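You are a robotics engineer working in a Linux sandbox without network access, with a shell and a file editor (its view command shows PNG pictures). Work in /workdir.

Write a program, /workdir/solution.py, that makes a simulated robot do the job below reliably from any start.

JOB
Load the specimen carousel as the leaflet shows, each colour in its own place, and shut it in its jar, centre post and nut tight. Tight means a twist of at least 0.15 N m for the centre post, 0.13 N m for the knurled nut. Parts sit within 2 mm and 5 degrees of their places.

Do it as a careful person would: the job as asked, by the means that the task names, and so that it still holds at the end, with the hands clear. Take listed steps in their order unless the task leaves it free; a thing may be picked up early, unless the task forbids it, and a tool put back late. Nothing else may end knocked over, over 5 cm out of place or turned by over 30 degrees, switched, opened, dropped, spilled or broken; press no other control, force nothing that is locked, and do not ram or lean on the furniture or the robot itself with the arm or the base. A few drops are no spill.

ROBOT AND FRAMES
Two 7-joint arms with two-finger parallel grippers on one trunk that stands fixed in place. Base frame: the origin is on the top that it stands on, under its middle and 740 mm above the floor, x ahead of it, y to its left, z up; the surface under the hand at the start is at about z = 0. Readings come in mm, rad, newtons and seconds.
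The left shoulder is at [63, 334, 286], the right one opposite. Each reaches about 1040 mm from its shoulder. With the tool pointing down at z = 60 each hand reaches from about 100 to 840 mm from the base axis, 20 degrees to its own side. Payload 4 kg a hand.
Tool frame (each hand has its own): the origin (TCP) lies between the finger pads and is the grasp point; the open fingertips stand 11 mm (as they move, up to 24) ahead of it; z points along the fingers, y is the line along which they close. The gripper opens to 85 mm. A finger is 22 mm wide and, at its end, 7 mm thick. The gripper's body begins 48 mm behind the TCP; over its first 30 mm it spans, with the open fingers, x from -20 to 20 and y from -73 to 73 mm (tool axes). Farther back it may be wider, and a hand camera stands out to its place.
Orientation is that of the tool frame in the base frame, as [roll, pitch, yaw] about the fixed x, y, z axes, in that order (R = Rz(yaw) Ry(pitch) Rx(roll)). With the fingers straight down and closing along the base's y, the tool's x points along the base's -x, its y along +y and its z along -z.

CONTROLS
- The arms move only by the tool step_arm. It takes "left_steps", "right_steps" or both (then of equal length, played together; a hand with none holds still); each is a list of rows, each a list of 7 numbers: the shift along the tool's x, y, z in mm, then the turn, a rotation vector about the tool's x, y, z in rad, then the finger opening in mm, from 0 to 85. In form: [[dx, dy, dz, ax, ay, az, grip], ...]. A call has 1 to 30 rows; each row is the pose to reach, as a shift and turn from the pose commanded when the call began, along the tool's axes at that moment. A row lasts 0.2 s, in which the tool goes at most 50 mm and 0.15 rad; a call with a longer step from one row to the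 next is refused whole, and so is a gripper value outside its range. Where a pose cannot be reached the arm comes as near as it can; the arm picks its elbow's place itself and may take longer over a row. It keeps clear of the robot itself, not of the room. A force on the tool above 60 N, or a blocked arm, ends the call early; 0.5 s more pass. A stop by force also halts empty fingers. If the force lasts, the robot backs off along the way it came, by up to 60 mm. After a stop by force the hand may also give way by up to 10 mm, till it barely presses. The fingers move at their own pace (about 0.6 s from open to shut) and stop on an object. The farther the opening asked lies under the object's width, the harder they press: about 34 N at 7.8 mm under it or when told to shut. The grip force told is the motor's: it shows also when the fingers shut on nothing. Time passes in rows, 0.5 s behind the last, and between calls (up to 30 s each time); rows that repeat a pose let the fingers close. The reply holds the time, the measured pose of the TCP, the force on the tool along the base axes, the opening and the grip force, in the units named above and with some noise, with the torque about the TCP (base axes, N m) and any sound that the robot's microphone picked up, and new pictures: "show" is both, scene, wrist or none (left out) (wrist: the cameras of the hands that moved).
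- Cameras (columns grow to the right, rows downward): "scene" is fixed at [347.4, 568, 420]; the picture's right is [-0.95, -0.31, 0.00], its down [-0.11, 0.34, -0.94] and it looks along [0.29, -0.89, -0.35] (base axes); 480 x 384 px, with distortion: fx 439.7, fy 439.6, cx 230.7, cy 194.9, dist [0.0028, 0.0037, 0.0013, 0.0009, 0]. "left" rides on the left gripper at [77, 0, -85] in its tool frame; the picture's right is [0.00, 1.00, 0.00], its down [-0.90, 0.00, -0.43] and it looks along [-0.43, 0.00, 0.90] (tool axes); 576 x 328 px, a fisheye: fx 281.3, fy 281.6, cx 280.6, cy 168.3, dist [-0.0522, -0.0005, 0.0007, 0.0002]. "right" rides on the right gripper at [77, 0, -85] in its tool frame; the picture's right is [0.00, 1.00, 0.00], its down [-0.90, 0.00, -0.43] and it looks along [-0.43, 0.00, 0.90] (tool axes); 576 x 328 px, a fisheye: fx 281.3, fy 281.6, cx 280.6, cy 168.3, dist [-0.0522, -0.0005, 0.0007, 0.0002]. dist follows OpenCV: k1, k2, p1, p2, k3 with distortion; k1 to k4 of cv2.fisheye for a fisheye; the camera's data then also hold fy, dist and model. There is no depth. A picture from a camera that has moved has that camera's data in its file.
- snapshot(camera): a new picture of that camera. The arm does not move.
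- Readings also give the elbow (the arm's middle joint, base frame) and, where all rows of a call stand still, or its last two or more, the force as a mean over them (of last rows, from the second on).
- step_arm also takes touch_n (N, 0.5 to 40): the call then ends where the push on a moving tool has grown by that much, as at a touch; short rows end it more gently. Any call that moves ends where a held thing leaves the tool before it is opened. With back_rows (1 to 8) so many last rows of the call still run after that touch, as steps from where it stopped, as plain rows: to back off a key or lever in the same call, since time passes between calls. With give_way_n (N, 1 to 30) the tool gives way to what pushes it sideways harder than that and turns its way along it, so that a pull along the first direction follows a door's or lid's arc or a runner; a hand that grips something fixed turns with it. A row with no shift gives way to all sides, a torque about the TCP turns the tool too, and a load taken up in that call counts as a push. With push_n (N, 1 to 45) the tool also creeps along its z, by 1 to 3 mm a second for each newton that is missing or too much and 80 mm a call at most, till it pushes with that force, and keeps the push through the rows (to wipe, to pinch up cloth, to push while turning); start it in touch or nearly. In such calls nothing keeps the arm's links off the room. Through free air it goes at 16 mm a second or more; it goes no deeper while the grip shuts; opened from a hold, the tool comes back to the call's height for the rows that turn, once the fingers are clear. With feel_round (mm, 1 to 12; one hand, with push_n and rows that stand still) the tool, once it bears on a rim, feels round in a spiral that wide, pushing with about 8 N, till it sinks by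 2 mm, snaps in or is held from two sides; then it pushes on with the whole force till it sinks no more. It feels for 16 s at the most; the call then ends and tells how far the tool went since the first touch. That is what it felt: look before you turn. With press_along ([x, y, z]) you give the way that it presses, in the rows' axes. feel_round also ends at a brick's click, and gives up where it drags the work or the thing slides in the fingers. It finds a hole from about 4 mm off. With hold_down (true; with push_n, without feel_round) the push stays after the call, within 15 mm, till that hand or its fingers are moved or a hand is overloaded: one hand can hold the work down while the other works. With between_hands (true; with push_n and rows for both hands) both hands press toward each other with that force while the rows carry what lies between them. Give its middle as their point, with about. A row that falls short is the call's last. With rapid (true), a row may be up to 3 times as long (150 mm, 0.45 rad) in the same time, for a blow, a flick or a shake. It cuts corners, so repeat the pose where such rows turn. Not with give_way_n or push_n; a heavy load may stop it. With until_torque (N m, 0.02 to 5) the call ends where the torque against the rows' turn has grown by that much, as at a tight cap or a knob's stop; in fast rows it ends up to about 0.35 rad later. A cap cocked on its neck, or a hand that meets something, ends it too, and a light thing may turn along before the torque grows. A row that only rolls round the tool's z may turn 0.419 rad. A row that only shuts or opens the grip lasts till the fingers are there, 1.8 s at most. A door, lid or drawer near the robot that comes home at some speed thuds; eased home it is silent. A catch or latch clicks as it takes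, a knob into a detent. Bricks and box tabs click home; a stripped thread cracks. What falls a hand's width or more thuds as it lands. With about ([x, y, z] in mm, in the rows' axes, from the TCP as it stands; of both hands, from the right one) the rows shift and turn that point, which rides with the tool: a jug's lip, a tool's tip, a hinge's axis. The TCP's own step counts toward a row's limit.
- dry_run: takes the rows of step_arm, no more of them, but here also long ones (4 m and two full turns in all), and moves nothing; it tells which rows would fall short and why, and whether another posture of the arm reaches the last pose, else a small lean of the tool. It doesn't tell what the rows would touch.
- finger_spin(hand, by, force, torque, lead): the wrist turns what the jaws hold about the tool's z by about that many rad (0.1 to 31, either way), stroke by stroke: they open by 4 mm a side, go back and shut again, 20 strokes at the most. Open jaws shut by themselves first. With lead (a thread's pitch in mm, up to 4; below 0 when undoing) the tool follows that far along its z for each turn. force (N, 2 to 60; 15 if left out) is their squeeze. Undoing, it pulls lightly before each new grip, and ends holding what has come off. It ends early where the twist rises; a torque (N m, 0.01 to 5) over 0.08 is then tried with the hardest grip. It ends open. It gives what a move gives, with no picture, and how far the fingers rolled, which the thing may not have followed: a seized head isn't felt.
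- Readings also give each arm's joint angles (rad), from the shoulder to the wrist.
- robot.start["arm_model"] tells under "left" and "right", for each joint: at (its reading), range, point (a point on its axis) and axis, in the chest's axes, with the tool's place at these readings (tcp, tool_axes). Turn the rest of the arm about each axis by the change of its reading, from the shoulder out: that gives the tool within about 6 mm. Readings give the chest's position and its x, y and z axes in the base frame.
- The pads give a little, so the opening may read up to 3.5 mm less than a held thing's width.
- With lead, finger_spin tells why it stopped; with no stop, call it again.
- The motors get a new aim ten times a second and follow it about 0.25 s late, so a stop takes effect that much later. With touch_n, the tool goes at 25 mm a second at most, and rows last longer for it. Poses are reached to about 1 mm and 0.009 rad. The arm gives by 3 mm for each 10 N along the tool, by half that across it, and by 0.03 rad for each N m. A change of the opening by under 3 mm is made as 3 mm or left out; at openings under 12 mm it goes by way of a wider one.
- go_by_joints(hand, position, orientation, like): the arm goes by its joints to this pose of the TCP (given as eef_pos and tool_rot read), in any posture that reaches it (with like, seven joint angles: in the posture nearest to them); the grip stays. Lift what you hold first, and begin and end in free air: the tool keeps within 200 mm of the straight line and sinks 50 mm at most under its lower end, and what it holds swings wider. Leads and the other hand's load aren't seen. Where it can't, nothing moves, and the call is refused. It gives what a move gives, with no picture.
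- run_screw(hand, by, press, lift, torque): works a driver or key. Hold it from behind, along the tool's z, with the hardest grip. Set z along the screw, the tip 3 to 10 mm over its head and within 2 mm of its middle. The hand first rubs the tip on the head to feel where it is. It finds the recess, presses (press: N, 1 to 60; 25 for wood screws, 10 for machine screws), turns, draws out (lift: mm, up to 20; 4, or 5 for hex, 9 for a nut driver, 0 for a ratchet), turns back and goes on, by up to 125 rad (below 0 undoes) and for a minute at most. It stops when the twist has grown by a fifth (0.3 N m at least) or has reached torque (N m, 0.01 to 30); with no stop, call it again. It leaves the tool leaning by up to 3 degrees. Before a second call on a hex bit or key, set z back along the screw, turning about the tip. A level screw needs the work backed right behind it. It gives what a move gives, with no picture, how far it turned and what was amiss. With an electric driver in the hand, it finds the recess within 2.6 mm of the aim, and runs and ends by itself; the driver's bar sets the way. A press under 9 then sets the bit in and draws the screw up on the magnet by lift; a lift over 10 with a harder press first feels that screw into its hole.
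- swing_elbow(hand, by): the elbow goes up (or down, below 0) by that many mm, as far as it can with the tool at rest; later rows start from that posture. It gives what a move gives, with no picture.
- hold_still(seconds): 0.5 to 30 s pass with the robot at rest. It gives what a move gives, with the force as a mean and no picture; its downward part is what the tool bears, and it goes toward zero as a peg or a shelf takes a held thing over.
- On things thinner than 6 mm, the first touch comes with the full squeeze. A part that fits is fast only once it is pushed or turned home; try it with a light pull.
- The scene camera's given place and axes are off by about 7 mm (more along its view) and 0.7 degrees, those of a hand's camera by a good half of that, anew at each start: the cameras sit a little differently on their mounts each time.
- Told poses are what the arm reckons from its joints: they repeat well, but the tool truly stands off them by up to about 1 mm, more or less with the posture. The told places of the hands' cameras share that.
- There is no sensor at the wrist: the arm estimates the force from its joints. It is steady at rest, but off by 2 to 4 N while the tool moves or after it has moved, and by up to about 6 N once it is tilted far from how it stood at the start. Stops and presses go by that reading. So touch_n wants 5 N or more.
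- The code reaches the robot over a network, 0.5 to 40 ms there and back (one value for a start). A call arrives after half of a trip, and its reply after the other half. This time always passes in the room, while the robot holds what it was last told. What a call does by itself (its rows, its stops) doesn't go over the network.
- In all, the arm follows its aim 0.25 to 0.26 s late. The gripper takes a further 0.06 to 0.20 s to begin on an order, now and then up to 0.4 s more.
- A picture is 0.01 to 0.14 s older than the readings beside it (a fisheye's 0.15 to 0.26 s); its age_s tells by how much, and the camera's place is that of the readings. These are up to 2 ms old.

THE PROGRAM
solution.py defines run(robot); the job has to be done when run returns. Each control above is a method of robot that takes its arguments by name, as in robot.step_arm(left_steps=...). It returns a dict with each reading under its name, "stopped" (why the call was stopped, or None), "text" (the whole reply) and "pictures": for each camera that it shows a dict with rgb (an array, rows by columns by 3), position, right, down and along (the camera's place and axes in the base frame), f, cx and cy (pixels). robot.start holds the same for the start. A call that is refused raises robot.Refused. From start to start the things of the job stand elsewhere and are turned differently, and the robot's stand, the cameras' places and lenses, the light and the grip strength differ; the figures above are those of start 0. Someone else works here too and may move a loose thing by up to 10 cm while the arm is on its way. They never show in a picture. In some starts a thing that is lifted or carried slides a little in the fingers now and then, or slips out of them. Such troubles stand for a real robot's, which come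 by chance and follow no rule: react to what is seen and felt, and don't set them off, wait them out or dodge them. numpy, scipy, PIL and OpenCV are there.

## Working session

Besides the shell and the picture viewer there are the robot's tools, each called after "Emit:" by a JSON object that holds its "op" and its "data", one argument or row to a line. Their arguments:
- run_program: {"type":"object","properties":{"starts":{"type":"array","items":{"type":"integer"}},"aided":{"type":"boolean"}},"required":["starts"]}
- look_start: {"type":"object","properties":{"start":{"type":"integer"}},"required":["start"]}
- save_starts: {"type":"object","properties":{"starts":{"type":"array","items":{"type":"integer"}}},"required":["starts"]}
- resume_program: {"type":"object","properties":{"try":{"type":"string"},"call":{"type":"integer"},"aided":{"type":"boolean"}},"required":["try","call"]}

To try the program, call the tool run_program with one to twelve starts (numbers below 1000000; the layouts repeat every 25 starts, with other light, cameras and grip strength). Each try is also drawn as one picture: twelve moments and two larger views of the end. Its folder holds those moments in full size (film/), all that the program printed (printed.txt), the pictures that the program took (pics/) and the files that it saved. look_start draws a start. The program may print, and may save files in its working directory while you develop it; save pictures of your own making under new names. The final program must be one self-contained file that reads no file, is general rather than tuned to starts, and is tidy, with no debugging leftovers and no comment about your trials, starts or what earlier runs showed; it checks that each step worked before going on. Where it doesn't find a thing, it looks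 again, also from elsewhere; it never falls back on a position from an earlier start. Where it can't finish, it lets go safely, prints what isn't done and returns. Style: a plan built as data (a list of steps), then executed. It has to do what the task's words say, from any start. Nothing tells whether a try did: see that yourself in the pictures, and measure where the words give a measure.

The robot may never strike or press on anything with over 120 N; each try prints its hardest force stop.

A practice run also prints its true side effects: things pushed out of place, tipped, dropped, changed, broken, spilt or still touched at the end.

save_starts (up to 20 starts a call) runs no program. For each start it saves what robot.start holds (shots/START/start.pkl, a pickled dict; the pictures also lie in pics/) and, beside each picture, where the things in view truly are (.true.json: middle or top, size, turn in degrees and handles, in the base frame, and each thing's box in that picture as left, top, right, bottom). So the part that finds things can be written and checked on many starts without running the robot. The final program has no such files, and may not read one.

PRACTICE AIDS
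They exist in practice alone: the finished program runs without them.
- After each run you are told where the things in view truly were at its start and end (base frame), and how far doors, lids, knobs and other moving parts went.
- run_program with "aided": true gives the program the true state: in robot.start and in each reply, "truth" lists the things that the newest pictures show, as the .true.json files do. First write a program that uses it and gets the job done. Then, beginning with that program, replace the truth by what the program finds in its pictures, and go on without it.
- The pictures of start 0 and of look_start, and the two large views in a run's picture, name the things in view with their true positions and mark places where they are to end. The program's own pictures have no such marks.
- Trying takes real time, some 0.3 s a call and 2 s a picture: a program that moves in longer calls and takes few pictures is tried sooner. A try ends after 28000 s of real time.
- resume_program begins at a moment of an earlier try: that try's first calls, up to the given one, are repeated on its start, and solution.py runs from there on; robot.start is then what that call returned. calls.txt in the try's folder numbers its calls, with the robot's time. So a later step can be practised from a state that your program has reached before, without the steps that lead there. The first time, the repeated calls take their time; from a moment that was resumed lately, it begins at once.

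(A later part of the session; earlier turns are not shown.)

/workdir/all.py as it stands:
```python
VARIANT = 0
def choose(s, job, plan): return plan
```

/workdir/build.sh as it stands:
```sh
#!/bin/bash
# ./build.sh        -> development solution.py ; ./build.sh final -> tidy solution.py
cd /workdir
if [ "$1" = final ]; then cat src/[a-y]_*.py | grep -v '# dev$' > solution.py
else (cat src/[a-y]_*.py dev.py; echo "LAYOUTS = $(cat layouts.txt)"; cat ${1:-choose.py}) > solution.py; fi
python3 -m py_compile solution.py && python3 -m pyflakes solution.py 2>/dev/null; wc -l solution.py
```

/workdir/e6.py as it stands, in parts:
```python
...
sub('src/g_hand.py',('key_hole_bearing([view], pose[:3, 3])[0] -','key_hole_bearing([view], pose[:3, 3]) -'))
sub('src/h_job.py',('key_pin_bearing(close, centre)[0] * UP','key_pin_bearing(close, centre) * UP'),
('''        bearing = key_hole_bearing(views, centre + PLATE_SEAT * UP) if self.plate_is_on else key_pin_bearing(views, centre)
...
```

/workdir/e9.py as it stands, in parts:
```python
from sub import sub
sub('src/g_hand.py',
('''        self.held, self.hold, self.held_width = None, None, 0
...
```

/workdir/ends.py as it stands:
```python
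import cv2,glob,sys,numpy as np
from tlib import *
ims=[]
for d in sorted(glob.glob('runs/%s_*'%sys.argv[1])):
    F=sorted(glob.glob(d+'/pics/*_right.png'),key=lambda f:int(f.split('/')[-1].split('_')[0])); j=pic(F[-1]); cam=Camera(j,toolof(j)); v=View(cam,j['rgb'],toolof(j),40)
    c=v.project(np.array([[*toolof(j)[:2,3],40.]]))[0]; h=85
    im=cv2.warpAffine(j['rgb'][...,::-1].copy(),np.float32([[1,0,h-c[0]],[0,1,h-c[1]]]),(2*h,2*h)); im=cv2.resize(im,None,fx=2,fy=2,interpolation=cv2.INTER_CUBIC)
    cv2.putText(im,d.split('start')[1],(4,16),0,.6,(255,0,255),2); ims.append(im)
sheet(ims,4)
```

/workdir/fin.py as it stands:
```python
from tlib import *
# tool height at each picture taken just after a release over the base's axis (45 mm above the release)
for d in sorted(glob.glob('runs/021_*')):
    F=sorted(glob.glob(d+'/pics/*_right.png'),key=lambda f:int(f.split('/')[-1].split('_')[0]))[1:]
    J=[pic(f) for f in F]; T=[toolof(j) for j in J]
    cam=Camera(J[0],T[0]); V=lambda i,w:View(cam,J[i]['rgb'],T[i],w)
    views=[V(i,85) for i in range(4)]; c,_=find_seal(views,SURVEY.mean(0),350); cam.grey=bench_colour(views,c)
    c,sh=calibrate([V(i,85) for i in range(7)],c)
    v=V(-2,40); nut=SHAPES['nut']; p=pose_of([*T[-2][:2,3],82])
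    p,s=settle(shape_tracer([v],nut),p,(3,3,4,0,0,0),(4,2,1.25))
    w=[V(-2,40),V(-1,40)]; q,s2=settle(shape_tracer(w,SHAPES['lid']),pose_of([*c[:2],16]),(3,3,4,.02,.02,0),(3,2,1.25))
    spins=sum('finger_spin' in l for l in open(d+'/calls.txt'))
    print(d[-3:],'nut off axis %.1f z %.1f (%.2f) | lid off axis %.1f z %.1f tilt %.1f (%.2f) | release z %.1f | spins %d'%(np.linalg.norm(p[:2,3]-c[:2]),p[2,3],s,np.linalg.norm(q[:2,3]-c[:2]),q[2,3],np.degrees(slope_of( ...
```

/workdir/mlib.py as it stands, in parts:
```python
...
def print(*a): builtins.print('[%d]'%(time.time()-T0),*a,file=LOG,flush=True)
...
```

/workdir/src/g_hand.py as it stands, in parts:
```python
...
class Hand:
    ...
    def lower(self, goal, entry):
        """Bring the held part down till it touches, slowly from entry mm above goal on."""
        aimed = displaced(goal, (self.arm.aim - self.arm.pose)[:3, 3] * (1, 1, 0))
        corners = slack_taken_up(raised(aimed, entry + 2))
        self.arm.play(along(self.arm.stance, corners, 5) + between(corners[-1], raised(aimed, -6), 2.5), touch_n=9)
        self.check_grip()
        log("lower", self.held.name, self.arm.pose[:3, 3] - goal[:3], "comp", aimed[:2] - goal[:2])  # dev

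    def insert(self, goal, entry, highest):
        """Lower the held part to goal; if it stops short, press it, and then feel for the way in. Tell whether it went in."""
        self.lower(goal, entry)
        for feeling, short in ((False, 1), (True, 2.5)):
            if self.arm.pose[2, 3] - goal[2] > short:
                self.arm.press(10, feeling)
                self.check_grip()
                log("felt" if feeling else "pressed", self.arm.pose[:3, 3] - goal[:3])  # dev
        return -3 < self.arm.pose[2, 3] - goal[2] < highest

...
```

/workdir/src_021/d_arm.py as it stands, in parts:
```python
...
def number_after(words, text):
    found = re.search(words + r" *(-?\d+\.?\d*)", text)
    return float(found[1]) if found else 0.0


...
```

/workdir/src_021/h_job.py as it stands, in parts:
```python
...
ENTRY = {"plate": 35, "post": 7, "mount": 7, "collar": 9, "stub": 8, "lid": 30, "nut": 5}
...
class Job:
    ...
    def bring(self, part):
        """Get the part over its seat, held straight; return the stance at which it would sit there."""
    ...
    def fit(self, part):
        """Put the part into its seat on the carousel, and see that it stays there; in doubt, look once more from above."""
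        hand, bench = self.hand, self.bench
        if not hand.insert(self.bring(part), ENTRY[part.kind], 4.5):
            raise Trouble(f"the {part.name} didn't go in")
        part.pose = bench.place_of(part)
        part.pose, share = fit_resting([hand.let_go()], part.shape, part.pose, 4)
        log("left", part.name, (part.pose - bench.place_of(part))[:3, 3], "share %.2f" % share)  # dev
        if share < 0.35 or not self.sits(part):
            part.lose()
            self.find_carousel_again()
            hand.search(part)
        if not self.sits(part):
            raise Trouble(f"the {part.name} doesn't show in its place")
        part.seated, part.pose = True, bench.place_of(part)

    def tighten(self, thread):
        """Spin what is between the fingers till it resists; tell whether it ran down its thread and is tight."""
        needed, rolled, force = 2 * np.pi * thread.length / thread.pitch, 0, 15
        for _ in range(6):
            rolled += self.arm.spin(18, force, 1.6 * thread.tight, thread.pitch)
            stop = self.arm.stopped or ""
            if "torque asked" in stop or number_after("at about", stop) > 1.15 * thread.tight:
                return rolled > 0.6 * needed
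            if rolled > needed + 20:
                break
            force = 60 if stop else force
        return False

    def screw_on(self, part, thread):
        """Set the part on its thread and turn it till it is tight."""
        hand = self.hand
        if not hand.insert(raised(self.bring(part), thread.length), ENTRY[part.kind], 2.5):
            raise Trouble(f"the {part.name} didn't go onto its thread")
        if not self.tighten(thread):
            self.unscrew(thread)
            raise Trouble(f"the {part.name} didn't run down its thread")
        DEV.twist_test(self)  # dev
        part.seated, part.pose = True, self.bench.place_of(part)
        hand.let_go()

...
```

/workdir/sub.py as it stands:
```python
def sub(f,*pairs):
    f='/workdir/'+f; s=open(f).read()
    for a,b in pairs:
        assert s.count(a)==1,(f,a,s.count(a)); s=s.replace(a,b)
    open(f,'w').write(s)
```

View /workdir/v/m1.png

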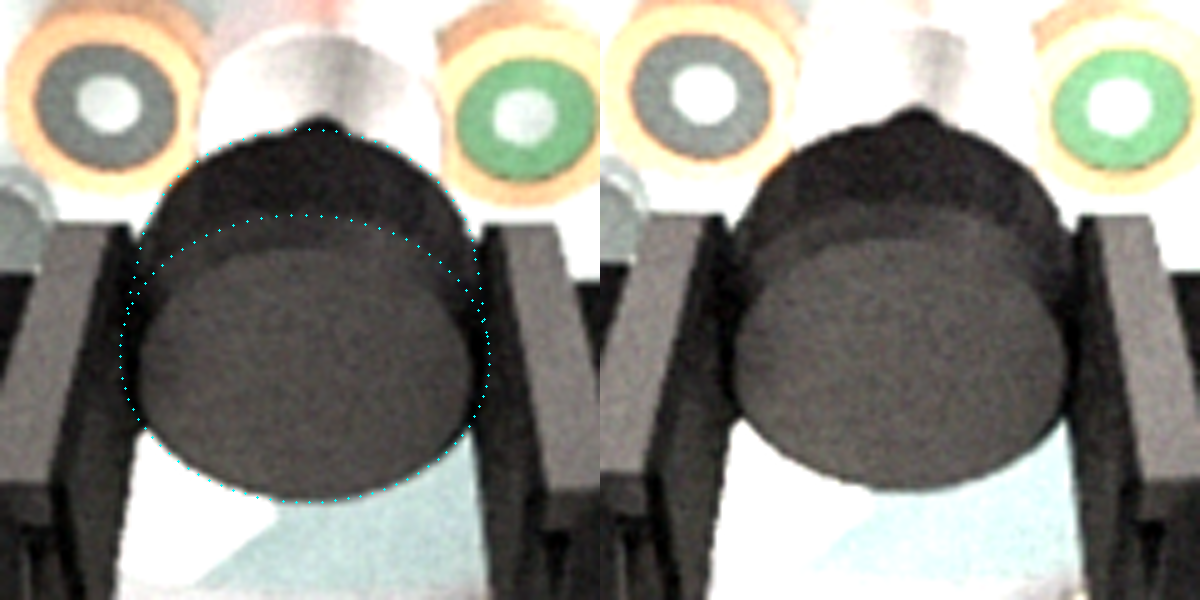

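```bash
cd /workdir && python3 - <<'EOF'
import glob,collections
C=collections.defaultdict(list)
for f in sorted(glob.glob('runs/02[012]_*/calls.txt')):
    L=[l.split() for l in open(f) if l[0].isdigit()]
    d=[round((float(b[1])-float(a[1]))/10)*10 for a,b in zip(L,L[1:]) if b[3]=='finger_spin']
    early=[x for x,p,b in zip([float(b[1])-float(a[1]) for a,b in zip(L,L[1:])],L,L[1:]) if b[3]=='finger_spin' and p[3]!='finger_spin']
    C['first spins all over 45 s' if min(early)>45 else 'short first spin %s'%[round(e) for e in early]].append(f.split('/')[1][-3:])
for k,v in C.items(): print(k,len(v),v if len(v)<5 else '')
EOF
python3 ends.py 022; sed -i "s/runs\/021_\*/runs\/%s_*'%sys.argv[1]+'/" fin.py; grep -n "glob.glob('runs" fin.py; timeout 400 python3 fin.py 022 | cut -c1-110
```

```text
first spins all over 45 s 35 
short first spin [61, 23] 1 ['552']
3:for d in sorted(glob.glob('runs/%s_*'%sys.argv[1]+'')):
543 nut off axis 0.4 z 83.0 (0.87) | lid off axis 0.9 z 14.5 tilt 1.0 (0.56) | release z 113.6 | spins 6
548 nut off axis 1.2 z 81.2 (0.79) | lid off axis 0.5 z 14.4 tilt 0.9 (0.53) | release z 108.6 | spins 5
549 nut off axis 0.9 z 83.1 (0.84) | lid off axis 2.4 z 14.4 tilt 2.4 (0.55) | release z 113.3 | spins 5
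550 nut off axis 0.8 z 82.9 (0.79) | lid off axis 0.3 z 15.7 tilt 1.0 (0.51) | release z 111.6 | spins 5
551 nut off axis 0.8 z 81.4 (0.81) | lid off axis 1.2 z 13.9 tilt 1.7 (0.43) | release z 114.5 | spins 5
552 nut off axis 272.9 z 83.2 (0.09) | lid off axis 0.8 z 17.9 tilt 0.9 (0.88) | release z 45.4 | spins 9
553 nut off axis 0.3 z 82.4 (0.86) | lid off axis 1.0 z 14.2 tilt 1.6 (0.58) | release z 110.6 | spins 6
554 nut off axis 59.4 z 80.1 (0.24) | lid off axis 1.0 z 17.8 tilt 1.2 (0.15) | release z 109.8 | spins 5
555 nut off axis 1.0 z 83.1 (0.80) | lid off axis 2.0 z 15.5 tilt 2.0 (0.49) | release z 115.8 | spins 5
556 nut off axis 0.0 z 82.8 (0.85) | lid off axis 0.3 z 14.5 tilt 1.0 (0.59) | release z 108.9 | spins 5
557 nut off axis 1.3 z 81.7 (0.78) | lid off axis 0.7 z 14.9 tilt 1.1 (0.53) | release z 110.1 | spins 5
558 nut off axis 0.3 z 82.6 (0.79) | lid off axis 1.9 z 13.5 tilt 2.5 (0.55) | release z 112.8 | spins 5
```

View /workdir/v/m1.png

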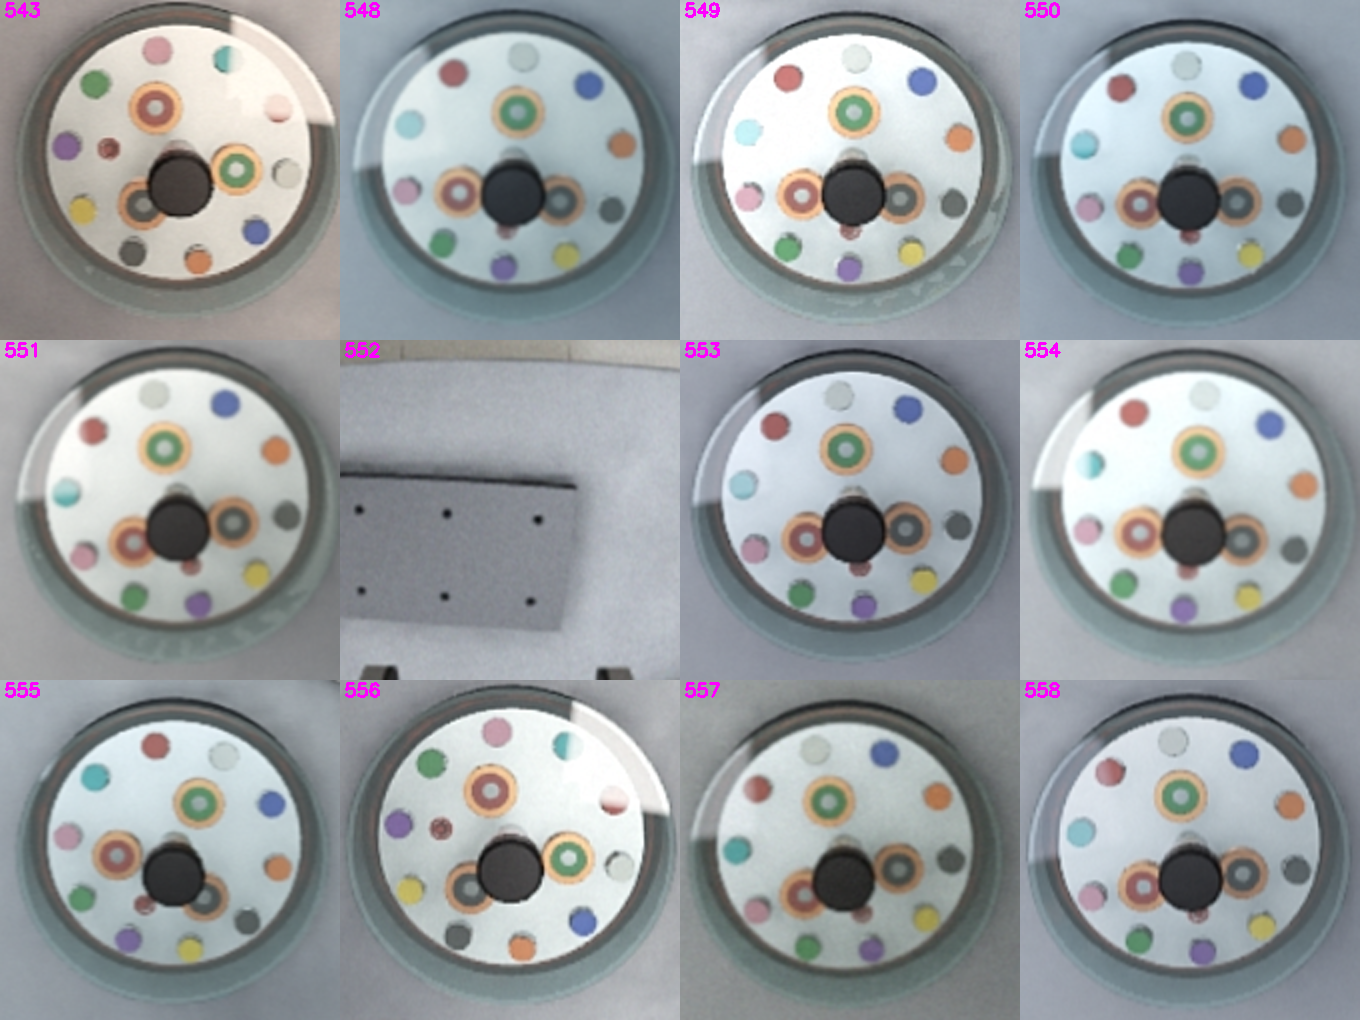

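```bash
cd /workdir && cp -r src src_022 && cat > e10.py <<'EOF'
from sub import sub
sub('src/g_hand.py',
('''    def insert(self, goal, entry, highest):
        """Lower the held part to goal; if it stops short, press it, and then feel for the way in. Tell whether it went in."""
        self.lower(goal, entry)
        for feeling, short in ((False, 1), (True, 2.5)):
''','''    def insert(self, goal, entry, doubtful, highest):
        """Lower the held part to goal, and tell whether it ends less than highest above it.

        If it stops short it is pressed; if it then stands higher than doubtful, the hand feels for the way in."""
        self.lower(goal, entry)
        for feeling, short in ((False, 1), (True, doubtful)):
'''))
sub('src/h_job.py',
('''hand.insert(self.bring(part), ENTRY[part.kind], 4.5)''','''hand.insert(self.bring(part), ENTRY[part.kind], doubtful=2.5, highest=4.5)'''),
('''thread.length), ENTRY[part.kind], 2.5)''','''thread.length), ENTRY[part.kind], doubtful=1, highest=1.5)'''),
('''            if "torque asked" in stop or number_after("at about", stop) > 1.15 * thread.tight:
                return rolled > 0.6 * needed
''','''            if stop and rolled < 0.6 * needed:      # what binds so early sits askew and mustn't be forced
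                break
            if "torque asked" in stop or number_after("at about", stop) > 1.15 * thread.tight:
                return True
'''))
EOF
python3 e10.py; python3 - <<'EOF'
import glob,re,collections
# grasp plans made for a part between two holds, for those that did end in a hold
C=collections.Counter()
for f in sorted(glob.glob('/workdir/runs/01[6-9]_*/log.txt')):
    n=collections.Counter()
    for l in open(f):
        m=re.match(r'\[\d+\] grasp (.*?) \[',l)
        if m: n[m[1]]+=1
        m=re.match(r'\[\d+\] (?:hold|aside) (.*?) \[',l)
        if m and n[m[1]]: C[n.pop(m[1])]+=1
print(sorted(C.items()))
EOF
sed -n '/def tighten/,/def unscrew/p' src/h_job.py
```

```text
[(1, 738), (2, 206), (3, 21), (4, 5), (5, 1), (6, 1), (10, 1), (12, 1)]
    def tighten(self, thread):
        """Spin what is between the fingers till it resists; tell whether it ran down its thread and is tight."""
        needed, rolled, force = 2 * np.pi * thread.length / thread.pitch, 0, 15
        for _ in range(6):
            rolled += self.arm.spin(18, force, 1.6 * thread.tight, thread.pitch)
            stop = self.arm.stopped or ""
            if stop and rolled < 0.6 * needed:      # what binds so early sits askew and mustn't be forced
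                break
            if "torque asked" in stop or number_after("at about", stop) > 1.15 * thread.tight:
                return True
            if rolled > needed + 20:
                break
            force = 60 if stop else force
        return False

    def screw_on(self, part, thread):
        """Set the part on its thread and turn it till it is tight."""
        hand = self.hand
        if not hand.insert(raised(self.bring(part), thread.length), ENTRY[part.kind], doubtful=1, highest=1.5):
            raise Trouble(f"the {part.name} didn't go onto its thread")
        if not self.tighten(thread):
            self.unscrew(thread)
            raise Trouble(f"the {part.name} didn't run down its thread")
        DEV.twist_test(self)  # dev
        part.seated, part.pose = True, self.bench.place_of(part)
        hand.let_go()

    def unscrew(self, thread):
```

```bash
cd /workdir; ls; ./build.sh all.py; OMP_NUM_THREADS=1 timeout 400 python3 -u mock.py 3 none > /tmp/m3.txt; tail -4 /tmp/m3.txt | cut -c1-300
```

```text
__pycache__
all.py
build.sh
camlib.py
choose.py
choose_012.py
dev.py
dims.py
e1.py
e10.py
e2.py
e3.py
e4.py
e5.py
e6.py
e7.py
e8.py
e9.py
ends.py
ev.py
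ex1.py
ex2.py
ex3.py
ex4.py
ex5.py
fin.py
final_v1.py
final_v2.py
final_v3.py
fitlib.py
geo1.py
geo2.pkl
geo2.py
geo3.py
ik.py
inc.py
kin.py
layouts.txt
leaf.py
lean.py
lf.py
lint.py
mlib.py
mock.py
mock_under.py
mont.py
p535.py
p535b.py
p535c.py
p543.py
p552.py
pics
plateonly.py
poses.py
posture.py
q.py
q2.py
room.py
runs
shots
show.py
solution.py
src
src_011
src_013
src_015
src_016
src_017
src_019
src_020
src_021
src_022
start0
sub.py
t1.py
t10.py
t11.py
t12.py
t13.py
t14.py
t15.py
t16.py
t17.py
t18.py
t19.py
t2.py
t20.py
t21.py
t22.py
t23.py
t24.py
t25.py
t26.py
t27.py
t28.py
t29.py
t3.py
t4.py
t5.py
t6.py
t6b.py
t7.py
t7b.py
t8.py
t9.py
tlib.py
up.py
v
yawtest.py
1901 solution.py
The carousel is loaded and shut in its jar.
swings 1 room 39 calls 188 time 731
plate 0.0; centre post 0.1; black mount 0.1; red mount 0.1; green mount 0.0; black mount's collar 0.1; red mount's collar 0.1; green mount's collar 0.1; yellow stub 1.5; black stub 1.3; orange stub 1.3; blue stub 1.3; white stub 1.5; red stub 1.4; teal stub 1.4; pink stub 1.3; green stub 1.3; purple
real 55
```

```bash
cd /workdir; diff -r src src_022; wc -l src/* solution.py; cat build.sh
```

```text
diff -r src/g_hand.py src_022/g_hand.py
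274,277c274,275
<     def insert(self, goal, entry, doubtful, highest):
<         """Lower the held part to goal, and tell whether it ends less than highest above it.
< 
<         If it stops short it is pressed; if it then stands higher than doubtful, the hand feels for the way in."""
---
>     def insert(self, goal, entry, highest):
>         """Lower the held part to goal; if it stops short, press it, and then feel for the way in. Tell whether it went in."""
279c277
<         for feeling, short in ((False, 1), (True, doubtful)):
---
>         for feeling, short in ((False, 1), (True, 2.5)):
diff -r src/h_job.py src_022/h_job.py
141c141
<         if not hand.insert(self.bring(part), ENTRY[part.kind], doubtful=2.5, highest=4.5):
---
>         if not hand.insert(self.bring(part), ENTRY[part.kind], 4.5):
160,161d159
<             if stop and rolled < 0.6 * needed:      # what binds so early sits askew and mustn't be forced
<                 break
163c161
<                 return True
---
>                 return rolled > 0.6 * needed
172c170
<         if not hand.insert(raised(self.bring(part), thread.length), ENTRY[part.kind], doubtful=1, highest=1.5):
---
>         if not hand.insert(raised(self.bring(part), thread.length), ENTRY[part.kind], 2.5):
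   233 src/a_head.py
   320 src/b_see.py
   149 src/c_find.py
   254 src/d_arm.py
   216 src/e_bench.py
    71 src/f_grasp.py
   337 src/g_hand.py
   205 src/h_job.py
    69 src/i_plan.py
  1901 solution.py
  3755 total
#!/bin/bash
# ./build.sh        -> development solution.py ; ./build.sh final -> tidy solution.py
cd /workdir
if [ "$1" = final ]; then cat src/[a-y]_*.py | grep -v '# dev$' > solution.py
else (cat src/[a-y]_*.py dev.py; echo "LAYOUTS = $(cat layouts.txt)"; cat ${1:-choose.py}) > solution.py; fi
python3 -m py_compile solution.py && python3 -m pyflakes solution.py 2>/dev/null; wc -l solution.py
```

```bash
cd /workdir; cat src/h_job.py src/i_plan.py
```

```text
# ---------------------------------------------------------------- the steps of the job

PARKING = (250, 380, 330)
ELBOW_UP = (0.4, 0.0, 0.0, 1.8, 0.0, 0.9, -0.4)
SURVEY = np.array([(440, -170, 450), (520, -40, 300), (660, -360, 380), (880, -400, 320)])

# how far above its seat, or above the start of its thread, a part may first touch
ENTRY = {"plate": 35, "post": 7, "mount": 7, "collar": 9, "stub": 8, "lid": 30, "nut": 5}


@dataclass(frozen=True)
class Thread:
    pitch: float
    length: float       # from where it catches down to the seat
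    tight: float        # the twist that the job asks for, in N m


class Job:
    def __init__(self, robot, parts):
        self.robot, self.bench = robot, Bench(parts)
        self.hand = Hand(robot, self.bench)
        self.arm = self.hand.arm

    @property
    def plate_is_on(self):
        return self.bench.of_kind("plate")[0].seated

    # -------- getting ready

    def park_idle_hand(self):
        idle = Arm(self.robot, "left")
        if not idle.move(np.r_[PARKING, idle.stance[3:]]):
            raise Trouble("the left hand didn't get out of the way")

    def survey(self):
        """Find the base, calibrate the camera on it, and find every part."""
        hand, bench, middle = self.hand, self.bench, SURVEY.mean(0)
        self.arm.move(raised(self.arm.stance, 400 - self.arm.stance[2]))
        self.arm.go_by_joints(hand.lookout(SURVEY[0]), ELBOW_UP)
        views = [hand.go(between(self.arm.stance, hand.lookout(spot), 40), OPEN) for spot in SURVEY]
        centre, clarity = find_seal(views, middle, 350)
        log("seal", centre, clarity)  # dev
        if clarity < 0.3:
            centre = self.search_base(middle)
        hand.camera.grey = bench_colour(views, centre)
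        close = [hand.travel(np.r_[centre[:2], 100, heading, 0], grip=OPEN) for heading in (-1.4, 0, 1.4)]
        views = [View(hand.camera, view.rgb, view.tool, view.opening) for view in views]
        centre, share = calibrate(views + close, centre)
        log("calibrated", centre, share, hand.camera.mount[:3, 3], hand.camera.grey)  # dev
        if share < 0.5:
            raise Trouble("the base's red ring doesn't show clearly")
        bench.put_base(pose_of(centre, turn(key_pin_bearing(close, centre) * UP)))
        bench.spot_all(views, middle)
        bench.note_ground()
        hand.find_lost()
        bench.put_rack()

    # -------- keeping track of the carousel

    def search_base(self, near):
        for place, height in zip([near[:2], *lookouts(near)], chain([280], repeat(450))):
            view = self.hand.travel(self.hand.lookout(np.r_[place, height]), grip=OPEN)
            centre, clarity = find_seal([view], view.eye[:3, 3], 250)
            if clarity > 0.3:
                return centre
        raise Trouble("the base is nowhere to be seen")

    def measure_carousel(self, view):
        """Measure where the base stands, with the plate if that is on it; tell whether it is there."""
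        hand, bench = self.hand, self.bench
        occluders = [(part.shape, part.pose) for part in bench.parts if part.seated and part.kind != "lid"]
        if hand.held and hand.held.kind != "lid":
            occluders.append((hand.held.shape, view.tool @ hand.hold))
        on_plate = [(shape, pose) for shape, pose in occluders if shape is not SHAPES["plate"]]

        def tracer(pose, reach):
            rim = plate_traces([view], pose, reach, on_plate, PLATE_SEAT) if self.plate_is_on else []
            return seal_traces([view], pose, reach, occluders) + rim

        expected = pose_of(bench.base.pose[:3, 3] * (1, 1, 0), bench.base.pose[:3, :3])
        pose, share = settle(tracer, expected, (3, 3, 0.5, 0, 0, 0.008 * self.plate_is_on), (6, 3, 1.5))
        log("carousel", pose[:3, 3], "%.1f" % np.degrees(yaw_of(pose)), "shift", (pose - bench.base.pose)[:3, 3], "share %.2f" % share)  # dev
        if share > 0.5:
            bench.put_base(pose)
        return share > 0.5

    def find_carousel_again(self):
        hand, bench = self.hand, self.bench
        if hand.held and hand.held.kind in ("plate", "lid"):
            hand.set_aside()
        centre = self.search_base(bench.base.pose[:3, 3])
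        bench.put_base(pose_of(centre, bench.base.pose[:3, :3]))
        views = hand.look_at(centre, 260)
        centre = settle(lambda at, reach: seal_traces(views, at, reach), bench.base.pose, (3, 3, 0, 0, 0, 0), (4, 2))[0][:3, 3]
        bench.put_base(pose_of(centre, turn(key_pin_bearing(views, centre, bench.red_faces()) * UP)))
        bench.note_ground()
        if not self.measure_carousel(views[-1]):
            raise Trouble("the carousel can't be made out")

    # -------- loading it

    def aim(self, part, heading):
        """Hold the part over its seat and look; return the stance at which it would sit there, or None if it can't."""
        hand, bench = self.hand, self.bench
        height = ENTRY[part.kind] + (20 if part.kind in ("post", "nut") else 16)
        hover = raised(hand.placing(bench.place_of(part), heading), height)
        if part.kind == "plate":
            hover = displaced(hover, polar(-20, hover[3]))      # so that the red ring shows beside it
        view = hand.travel(*slack_taken_up(hover))
        if not (hand.check_hold(view) and is_ready(part.shape, hand.hold)):
            return hand.set_aside()
        if not self.measure_carousel(view):
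            return self.find_carousel_again()
        place = bench.place_of(part)
        hole = hole_near(view, place[:3, 3]) if part.kind == "stub" else None
        log("hole", None if hole is None else hole - place[:3, 3])  # dev
        return hand.placing(place if hole is None else pose_of(hole), heading)

    def bring(self, part):
        """Get the part over its seat, held straight; return the stance at which it would sit there."""
        hand = self.hand
        for _ in range(8):
            if hand.held not in (None, part):
                hand.set_aside()
            if hand.held is None:
                hand.take(part)
            heading = hand.best_heading(self.bench.place_of(part)) if is_ready(part.shape, hand.hold) else None
            goal = hand.set_aside() if heading is None else self.aim(part, heading)
            if goal is not None:
                return goal
        raise Trouble(f"the {part.name} couldn't be brought over its place")

    def sits(self, part):
        return is_upright(part.pose) and distance(part.pose, self.bench.place_of(part)) < 2.5

    def fit(self, part):
        """Put the part into its seat on the carousel, and see that it stays there; in doubt, look once more from above."""
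        hand, bench = self.hand, self.bench
        if not hand.insert(self.bring(part), ENTRY[part.kind], doubtful=2.5, highest=4.5):
            raise Trouble(f"the {part.name} didn't go in")
        part.pose = bench.place_of(part)
        part.pose, share = fit_resting([hand.let_go()], part.shape, part.pose, 4)
        log("left", part.name, (part.pose - bench.place_of(part))[:3, 3], "share %.2f" % share)  # dev
        if share < 0.35 or not self.sits(part):
            part.lose()
            self.find_carousel_again()
            hand.search(part)
        if not self.sits(part):
            raise Trouble(f"the {part.name} doesn't show in its place")
        part.seated, part.pose = True, bench.place_of(part)

    def tighten(self, thread):
        """Spin what is between the fingers till it resists; tell whether it ran down its thread and is tight."""
        needed, rolled, force = 2 * np.pi * thread.length / thread.pitch, 0, 15
        for _ in range(6):
            rolled += self.arm.spin(18, force, 1.6 * thread.tight, thread.pitch)
            stop = self.arm.stopped or ""
            if stop and rolled < 0.6 * needed:      # what binds so early sits askew and mustn't be forced
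                break
            if "torque asked" in stop or number_after("at about", stop) > 1.15 * thread.tight:
                return True
            if rolled > needed + 20:
                break
            force = 60 if stop else force
        return False

    def screw_on(self, part, thread):
        """Set the part on its thread and turn it till it is tight."""
        hand = self.hand
        if not hand.insert(raised(self.bring(part), thread.length), ENTRY[part.kind], doubtful=1, highest=1.5):
            raise Trouble(f"the {part.name} didn't go onto its thread")
        if not self.tighten(thread):
            self.unscrew(thread)
            raise Trouble(f"the {part.name} didn't run down its thread")
        DEV.twist_test(self)  # dev
        part.seated, part.pose = True, self.bench.place_of(part)
        hand.let_go()

    def unscrew(self, thread):
        for _ in range(4):
            self.arm.spin(-20, 30, 1.0, thread.pitch)
            if self.arm.width < self.hand.held_width + 2:
                return self.arm.jaws(SHUT)
        raise DeadEnd(f"the {self.hand.held.name} is stuck on its thread")

    # -------- after a mishap, and at the end

    def recover(self, afresh):
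        """Get clear after a step went wrong; to begin afresh, put the part down and measure the carousel anew."""
        self.arm.move(self.arm.within_reach(raised(self.arm.stance, 30)), stride=15)
        self.hand.check_grip()
        if afresh and self.hand.held:
            self.hand.set_aside()
            self.find_carousel_again()

    def withdraw(self):
        hand = self.hand
        if hand.held and self.arm.width > hand.held_width + 2:
            hand.let_go()
        elif hand.held:
            hand.set_aside()
        hand.go(between(self.arm.stance, raised(self.arm.stance, 120), 40))
        self.arm.jaws(OPEN)


# ---------------------------------------------------------------- the plan

# The leaflet's places, in degrees from the key pin, anticlockwise as seen from above, in its order.
MOUNTS = {"black": 60, "red": 300, "green": 180}
STUBS = {"yellow": 36, "black": 72, "orange": 108, "blue": 144, "white": 180,
         "red": 216, "teal": 252, "pink": 288, "green": 324, "purple": 0}
ATTEMPTS = 8


@dataclass
class Step:
    title: str
    action: callable
    arguments: tuple = ()


def seat_at(height, radius=0, degrees=0):
    return pose_of(polar(radius, np.radians(degrees), height))


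def make_plan():
    def fitting(name, kind, paint, seat):
        return Step(f"put the {name} in its place", Job.fit, (Part(name, kind, paint, seat),))

    def screwing(name, kind, paint, seat, thread):
        return Step(f"screw the {name} tight", Job.screw_on, (Part(name, kind, paint, seat), thread))

    return [
        Step("move the left hand aside", Job.park_idle_hand),
        Step("find the parts", Job.survey),
        fitting("plate", "plate", "white", seat_at(PLATE_SEAT)),
        screwing("centre post", "post", "brass", seat_at(44), Thread(pitch=1.25, length=4.8, tight=0.15)),
        *(fitting(f"{paint} mount", "mount", paint, seat_at(24, 34, degrees)) for paint, degrees in MOUNTS.items()),
        *(fitting(f"{paint} mount's collar", "collar", "copper", seat_at(34, 34, degrees)) for paint, degrees in MOUNTS.items()),
        *(fitting(f"{paint} stub", "stub", paint, seat_at(PLATE_TOP, 66, degrees)) for paint, degrees in STUBS.items()),
        fitting("lid", "lid", "white", seat_at(16)),
        screwing("knurled nut", "nut", "black", seat_at(82), Thread(pitch=1.0, length=7.1, tight=0.13)),
    ]


def carry_out(job, step):
    """Try the step till it works; tell whether it did."""
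    for attempt in range(ATTEMPTS):
        log("=== STEP", step.title)  # dev
        try:
            if attempt:
                job.recover(afresh=attempt % 3 == 0)
            step.action(job, *step.arguments)
            return True
        except Exception as trouble:        # whatever went wrong, the hand still has to be brought to a safe end
            print(f"{step.title}: {trouble}")
            log("TROUBLE", trouble)  # dev
            if isinstance(trouble, DeadEnd):
                break
    return False


def run(robot):
    robot = DEV.begin(robot)  # dev
    plan = make_plan()
    job = Job(robot, [step.arguments[0] for step in plan if step.arguments])
    plan = DEV.choose(job, plan)  # dev
    while plan and carry_out(job, plan[0]):
        plan.pop(0)
    carry_out(job, Step("take the hand away", Job.withdraw))
    print("Not done: " + "; ".join(step.title for step in plan) if plan else "The carousel is loaded and shut in its jar.")
    DEV.end()  # dev
```

```bash
cd /workdir; cat src/e_bench.py; sed -n 225,337p src/g_hand.py
```

```text
# ---------------------------------------------------------------- what stands on the bench

LEAFLET_SIDE = polar(1, np.radians(-130))       # the leaflet stands on this side of the parts and leans away
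LEAFLET_GAP = 45                                # so much of the top is free between them


@dataclass(eq=False)
class Part:
    name: str
    kind: str
    paint: str
    seat: np.ndarray = None         # where it belongs, in the frame of the carousel's base
    seated: bool = False
    pose: np.ndarray = None         # None while it isn't known
    last_seen: np.ndarray = None
    leads: list = field(default_factory=list)       # the spots at which searches for it have ended since it was last held
    misses: list = field(default_factory=list)      # the stances at which the fingers failed to get it

    @property
    def shape(self):
        return SHAPES[self.kind]

    @property
    def racked(self):
        return self.kind == "stub" and self.pose is not None and is_upright(self.pose) and self.pose[2, 3] == RACK_TOP

    def lose(self):
        if self.pose is not None:
            self.last_seen = self.pose[:3, 3]
        self.pose = None


def gap_to(shape, pose, points):
    """The least distance from the points to a part; below 0 if one lies inside it."""
    local = moved(np.linalg.inv(pose), points)
    radial, height = shape.radial(local), local[:, 2]
    gaps = []
    for radius, bottom, top in shape.drums:
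        beside, beyond = radial - radius, np.maximum(bottom - height, height - top)
        gaps.append(np.where((beside > 0) & (beyond > 0), np.hypot(beside, beyond), np.maximum(beside, beyond)).min())
    return min(gaps)


class Bench:
    """What is known of the things on the bench. The base's x axis points at its key pin."""

    def __init__(self, parts):
        self.parts = parts
        self.base, self.rack = Part("base", "base", "black"), Part("rack", "rack", "black")
        self.ground = None      # the hull round the places at which things stood: the top is flat within it

    def things(self, *without):
        return [(part.shape, part.pose) for part in (self.base, self.rack, *self.parts)
                if part.pose is not None and part not in without]

    def of_kind(self, kind):
        return [part for part in self.parts if part.kind == kind]

    def loose_by(self, part):
        """The loose parts that stand near this one, the nearest first."""
        def gap(other):
            return distance(other.pose, part.pose) - other.shape.radius

        loose = [other for other in self.parts if other is not part and other.kind != "stub" and not other.seated]
        return sorted((other for other in loose if gap(other) < 130), key=gap)

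    def place_of(self, part):
        return self.base.pose @ part.seat

    def red_faces(self):
        """Points on the faces of the red parts that are in their seats, in the frame of the carousel's base."""
        reds = [part for part in self.parts if part.seated and part.paint == "red"]
        return [moved(part.seat, circle(np.mean(part.shape.face[:2]), part.shape.face[2], 0.7)[0]) for part in reds]

    def put_base(self, pose):
        self.base.pose = pose
        for part in self.parts:
            if part.seated:
                part.pose = self.place_of(part)

    def note_ground(self):
        prints = [moved(pose, circle(shape.drums[0][0], 0, 20)[0])[:, :2] for shape, pose in self.things() if is_upright(pose)]
        known = [self.ground.points[self.ground.vertices]] if self.ground else []
        self.ground = ConvexHull(np.concatenate(prints + known))

    def outside(self, points):
        return (points[:, :2] @ self.ground.equations[:, :2].T + self.ground.equations[:, 2]).max(1)

    def trespass(self, points):
        """How far the points stray into the room that is left to the leaflet."""
        if self.ground is None:
            return 0
        points, sides = np.reshape(points, (-1, 3)), self.ground.equations
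        sides = sides[sides[:, :2] @ LEAFLET_SIDE[:2] > 0.9]
        beyond = points[:, :2] @ sides[:, :2].T + sides[:, 2]
        return (beyond - LEAFLET_GAP - 0.4 * points[:, 2:]).max(initial=0)

    def gaps(self, points, *without):
        """The distances from the points to those things that are near them."""
        low, high = points.min(0) - 30, points.max(0) + 30
        return np.array([30] + [gap_to(shape, pose, points) for shape, pose in self.things(*without)
                                if np.all(pose[:3, 3] + max(shape.radius, shape.top) > low)
                                and np.all(pose[:3, 3] - shape.radius < high)])

    def level_at(self, points, margin, *without):
        """For each point, the height of the highest face within margin of its plumb line."""
        levels = np.zeros(len(points))
        for shape, pose in self.things(*without):
            radial = shape.radial(moved(np.linalg.inv(pose), points))
            for radius, _, top in shape.drums if is_upright(pose) else ():
                levels = np.maximum(levels, (radial < radius + margin) * (pose[2, 3] + top + radius * slope_of(pose)))
        return levels

    def may_rest(self, part, spots, standing):
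        """Those of the spots that lie on a free face, and not on the leaflet. A stub stands only in a hole."""
        levels = self.level_at(np.reshape(spots, (-1, 3)), 4, part)
        lowest = RACK_TOP if standing and part.kind == "stub" else 0
        return [spot for spot, level in zip(spots, levels) if abs(max(level, lowest) - spot[2]) < 0.1 and not self.trespass(spot)]

    def likely_spots(self, part, views, centres, span, standing):
        """Where a part of this kind may be, within span of one of the centres and on its level; the likeliest first."""
        finder = standing_candidates if standing else fallen_candidates
        ranked = [entry for centre in centres for entry in finder(views, part.shape, centre, span)]
        return self.may_rest(part, [spot for _, spot in best_first(ranked)], standing)[:200]

    def spot(self, parts, views, centre, span):
        """Look in the pictures for these parts, all of one kind and upright on the level of centre."""
        for part in parts:
            part.lose()
        spots = self.likely_spots(parts[0], views, [centre], span, True)
        found = [(merit, paint, pose) for paint in {part.paint for part in parts}
                 for merit, pose in standing_sightings(views, parts[0].shape, paint, spots)]
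        for merit, paint, pose in best_first(found):
            part = next((part for part in parts if part.paint == paint and part.pose is None), None)
            if part and merit > (0.5 if part.kind == "stub" else 0.65) and self.may_rest(part, [pose[:3, 3]], True):
                part.pose = pose
                log("spot", part.name, "%.2f" % merit, pose[:3, 3].round())  # dev

    def spot_all(self, views, centre):
        """Find every part. Those that the leaflet's pictures can pass for come last, when the ground is known."""
        self.ground = self.rack.pose = None
        for part in self.parts:
            part.lose()
        for kinds in (("plate", "lid"), ("collar", "post", "mount", "nut")):
            for kind in kinds:
                self.spot(self.of_kind(kind), views, np.r_[centre[:2], 0], 450)
            self.note_ground()
        stubs = self.of_kind("stub")
        self.spot(stubs, views, np.r_[centre[:2], RACK_TOP], 450)
        places = [stub.pose[:3, 3] for stub in stubs if stub.racked]
        if places:
            middle = np.median(places, axis=0)
            self.spot(stubs, views, middle, 135)
            for stub in stubs:
                stub.last_seen = middle

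    def put_rack(self):
        """Tell from the stubs in it where the rack stands."""
        places = np.float32([part.pose[:2, 3] for part in self.parts if part.racked]).reshape(-1, 2)
        middle, sides, degrees = cv2.minAreaRect(places)
        log("rack", middle, sides, degrees)  # dev
        if np.abs(np.sort(sides)[::-1] - RACK_HOLES).max() > 10:
            raise Trouble("the stubs that were found don't stand as the rack's holes do")
        self.rack.pose = pose_of([*middle, 0], turn(np.radians(degrees + 90 * (sides[1] > sides[0])) * UP))

    def follow_rack(self, views):
        """Find the stubs that are left in the rack anew, and move the rack with them."""
        stubs = [part for part in self.parts if part.racked]
        self.spot(stubs, views, self.rack.pose[:3, 3] + RACK_TOP * UP, 220)
        pairs = np.array([(stub.last_seen, stub.pose[:3, 3]) for stub in stubs if stub.racked])
        if len(pairs):
            before, after = pairs.mean(0)
            angle = np.angle(np.vdot(*((pairs - pairs.mean(0)) @ (1, 1j, 0)).T))
            self.rack.pose = pose_of(after, turn(angle * UP)) @ pose_of(-before) @ self.rack.pose

    def sightings(self, part, views, centre, span):
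        """The poses, standing or fallen, in which the part seems to show within span of centre; the best first."""
        def spots(standing, *likeliest):
            return [*likeliest, *self.likely_spots(part, views, centres, span, standing)]

        levels = {pose[2, 3] + top for shape, pose in self.things() for radius, _, top in shape.drums if radius > 50}
        centres = [np.r_[centre[:2], level] for level in levels | {0, RACK_TOP}]
        free_seats = [self.place_of(other)[:3, 3] for other in self.of_kind(part.kind) if not other.seated]
        found = standing_sightings(views, part.shape, part.paint, spots(True, *free_seats))
        if not any(part.shape.rests):
            return best_first(found + self.propped_sightings(part, views, centre, span))
        for spot in spots(False, *self.may_rest(part, centres, False))[:16]:
            found += fallen_sightings(views, part.shape, part.paint, spot)
        return best_first(found)

    def propped(self, part, spot):
        """The pose of a wide part over the spot, with its edge on whatever stands there."""
        radius, spot = part.shape.radius, spot * (1, 1, 0)
        rim = circle(radius - 2, 0)[0]
        levels = self.level_at(spot + rim, 0, part)
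        uphill = unit(levels @ rim)
        lean = np.arctan((levels / (radius + rim @ uphill)).max())
        return pose_of(spot + radius * np.sin(lean) * UP, turn(lean * np.cross(uphill, UP)))

    def propped_sightings(self, part, views, centre, span):
        """The poses in which a wide part may have come down with its edge on something, each with its merit."""
        ranked = [entry for height in (8, 16)
                  for entry in standing_candidates(views, part.shape, np.r_[centre[:2], height], span, 2.0)]
        guesses = [self.propped(part, spot) for _, spot in best_first(ranked)[:40] if not self.trespass(spot)]
        guesses = [pose for pose in guesses if is_upright(pose) and slope_of(pose) > 0.01
                   and coat_match(views, part.shape, part.paint, pose) > 0.3]
        fits = [fit_resting(views, part.shape, pose, 8) for pose in guesses[:6]]
        return [(share * coat_match(views, part.shape, part.paint, pose), pose) for pose, share in fits]

    def bare_spots(self, part, margin):
        """Spots on the bare top that have room for the part and this margin round it."""
        radius = part.shape.radius
        spots = np.concatenate([grid(450, 30) + self.base.pose[:3, 3], [part.pose[:3, 3]]]) * (1, 1, 0)
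        return list(spots[(self.outside(spots) < 10 - radius) & (self.level_at(spots, radius + margin, part) == 0)])
            part.pose, self.held = self.arm.pose @ self.hold, None
            part.lose()
            raise Trouble(f"the {part.name} slipped out of the fingers")

    def check_hold(self, view):
        """Measure how the held part sits in the fingers, and whether it has slid; tell whether it shows there."""
        shape, axes, expected = self.held.shape, view.tool[:3, :3], view.tool @ self.hold
        tracer = shape_tracer([view], shape)
        guess = best_shift([view], shape, expected, grid(3, 0.5, axes[:, 0], 0.2 * axes[:, 1]))[0]
        pose, share = settle(tracer, guess, (2, 0.5, 0, 0, 0, 0), (1.5, 1.25), axes)
        guess = best_shift([view], shape, expected, grid(6, 0.5, axes[:, 0], axes[:, 2]))[0]
        slid, slid_share = settle(tracer, guess, (2, 0.5, 2, 0, 0.1, 0), (3, 1.5, 1.25), axes)
        log("hold", self.held.name, self.hold[:3, 3], "shift", (pose - expected)[:3, 3] @ axes, "%.2f" % share, "free", (slid - expected)[:3, 3] @ axes,  # dev
            np.degrees(Rotation.from_matrix(slid[:3, :3] @ expected[:3, :3].T).as_rotvec() @ axes), "%.2f" % slid_share)  # dev
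        if slid_share > share + 0.15:
            pose, share = slid, slid_share
        if self.held.kind == "plate":
            pose = fit_key_hole(view, pose, 0)[0]
            log("yaw in hand %.1f" % np.degrees(yaw_of(pose @ np.linalg.inv(expected))))  # dev
        if share > 0.35:
            self.hold = np.linalg.inv(view.tool) @ pose
        return share > 0.35

    # -------- putting down

    def placing(self, pose, heading):
        """The stance at which the held part is upright at the pose. The plate's key decides the heading."""
        tilt = np.arctan2(self.hold[0, 2], -self.hold[2, 2])
        if self.held.kind == "plate":
            bearing = self.arm.bearing(pose[:3, 3])
            heading = bearing + wrapped(yaw_of(pose) - yaw_of(tool_pose([0, 0, 0, bearing, tilt]) @ self.hold))
        return stance_with(self.hold[:3, 3], pose[:3, 3], heading, tilt)

    def release_crowding(self, stance):
        return self.crowding(stance, self.held_width + 8.5, self.held, raised(stance, 30))

    def best_heading(self, pose):
        """The heading at which the held part is best put at the pose; None if there is no room."""
        return cheapest([(0.5 * abs(swing), self.arm.bearing(pose[:3, 3]) + swing) for swing in SWINGS],
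                        lambda heading: self.release_crowding(self.placing(pose, heading)))

    def lower(self, goal, entry):
        """Bring the held part down till it touches, slowly from entry mm above goal on."""
        aimed = displaced(goal, (self.arm.aim - self.arm.pose)[:3, 3] * (1, 1, 0))
        corners = slack_taken_up(raised(aimed, entry + 2))
        self.arm.play(along(self.arm.stance, corners, 5) + between(corners[-1], raised(aimed, -6), 2.5), touch_n=9)
        self.check_grip()
        log("lower", self.held.name, self.arm.pose[:3, 3] - goal[:3], "comp", aimed[:2] - goal[:2])  # dev

    def insert(self, goal, entry, doubtful, highest):
        """Lower the held part to goal, and tell whether it ends less than highest above it.

        If it stops short it is pressed; if it then stands higher than doubtful, the hand feels for the way in."""
        self.lower(goal, entry)
        for feeling, short in ((False, 1), (True, doubtful)):
            if self.arm.pose[2, 3] - goal[2] > short:
                self.arm.press(10, feeling)
                self.check_grip()
                log("felt" if feeling else "pressed", self.arm.pose[:3, 3] - goal[:3])  # dev
        return -3 < self.arm.pose[2, 3] - goal[2] < highest

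    def let_go(self):
        """Open the fingers a little and rise; return the view from there."""
        self.held = None
        self.arm.jaws(self.held_width + 8.5)
        return self.go(between(self.arm.stance, raised(self.arm.stance, LOOK_GAP), 15))

    def best_release(self, shunned):
        """The stance at which the held part is best put down to be taken again, and the lean at which it then rests."""
        part, here = self.held, self.arm.pose[:3, 3]
        middle, options = moved(self.hold, part.shape.middle * UP), []
        ways = [way for way in releases(part.shape, self.hold) if way[0] < np.inf]
        for spot in self.bench.bare_spots(part, 18) or self.bench.bare_spots(part, 3):
            bearing = self.arm.bearing(spot)
            above = np.r_[spot + (part.shape.top + 2 * LOOK_GAP) * UP, bearing, 0]
            overreach = REGRIP * (not self.arm.reaches(above)) + np.linalg.norm(self.arm.within_reach(above) - above) / 5
            nearness = sum(max(part.shape.radius + 110 - np.linalg.norm((spot - other)[:2]), 0) for other in shunned)
            cost = np.linalg.norm(spot - here) / 50 + overreach + nearness / 2
            options += [(cost + price + 0.5 * abs(swing), (spot, bearing + swing, price, *way))
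                        for price, *way in ways for swing in SWINGS[::2]]

        def stance_for(choice):
            spot, heading, _, _, tilt, height = choice
            return stance_with(middle, spot + height * UP, heading, tilt)

        def hindrance(choice):
            spot, _, price, rest, _, _ = choice
            cost = self.release_crowding(stance_for(choice))
            if rest and cost < np.inf:
                trial = resting(part.shape, spot, rest, heading_of(tool_pose(stance_for(choice)) @ self.hold))
                cost += 4 * (self.best_grasp(replace(part, pose=trial, misses=[]), price - 2) is None)
            return cost

        choice = cheapest(options, hindrance)
        if choice is None:
            raise Trouble(f"there is no room to put the {part.name} down")
        return stance_for(choice), choice[3]

    def set_aside(self, *shunned):
        """Put the held part down on the bare top, well away from the shunned spots; if the place is taken, try another."""
        for _ in range(2):
            stance, rest = self.best_release([*shunned, *self.occupied])
            log("aside", self.held.name, stance, "rest %.2f" % rest)  # dev
            self.travel(raised(stance, 22))
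            self.lower(stance, 4)
            if self.arm.pose[2, 3] < stance[2] + EARLY:
                break
            self.occupied.append(stance[:3])
        part, pose = self.held, self.arm.pose @ self.hold
        part.pose, part.misses = pose_of(moved(pose, part.shape.middle * UP) * (1, 1, 0), turn(yaw_of(pose) * UP)), []
        if rest:
            part.lose()
        self.let_go()
```

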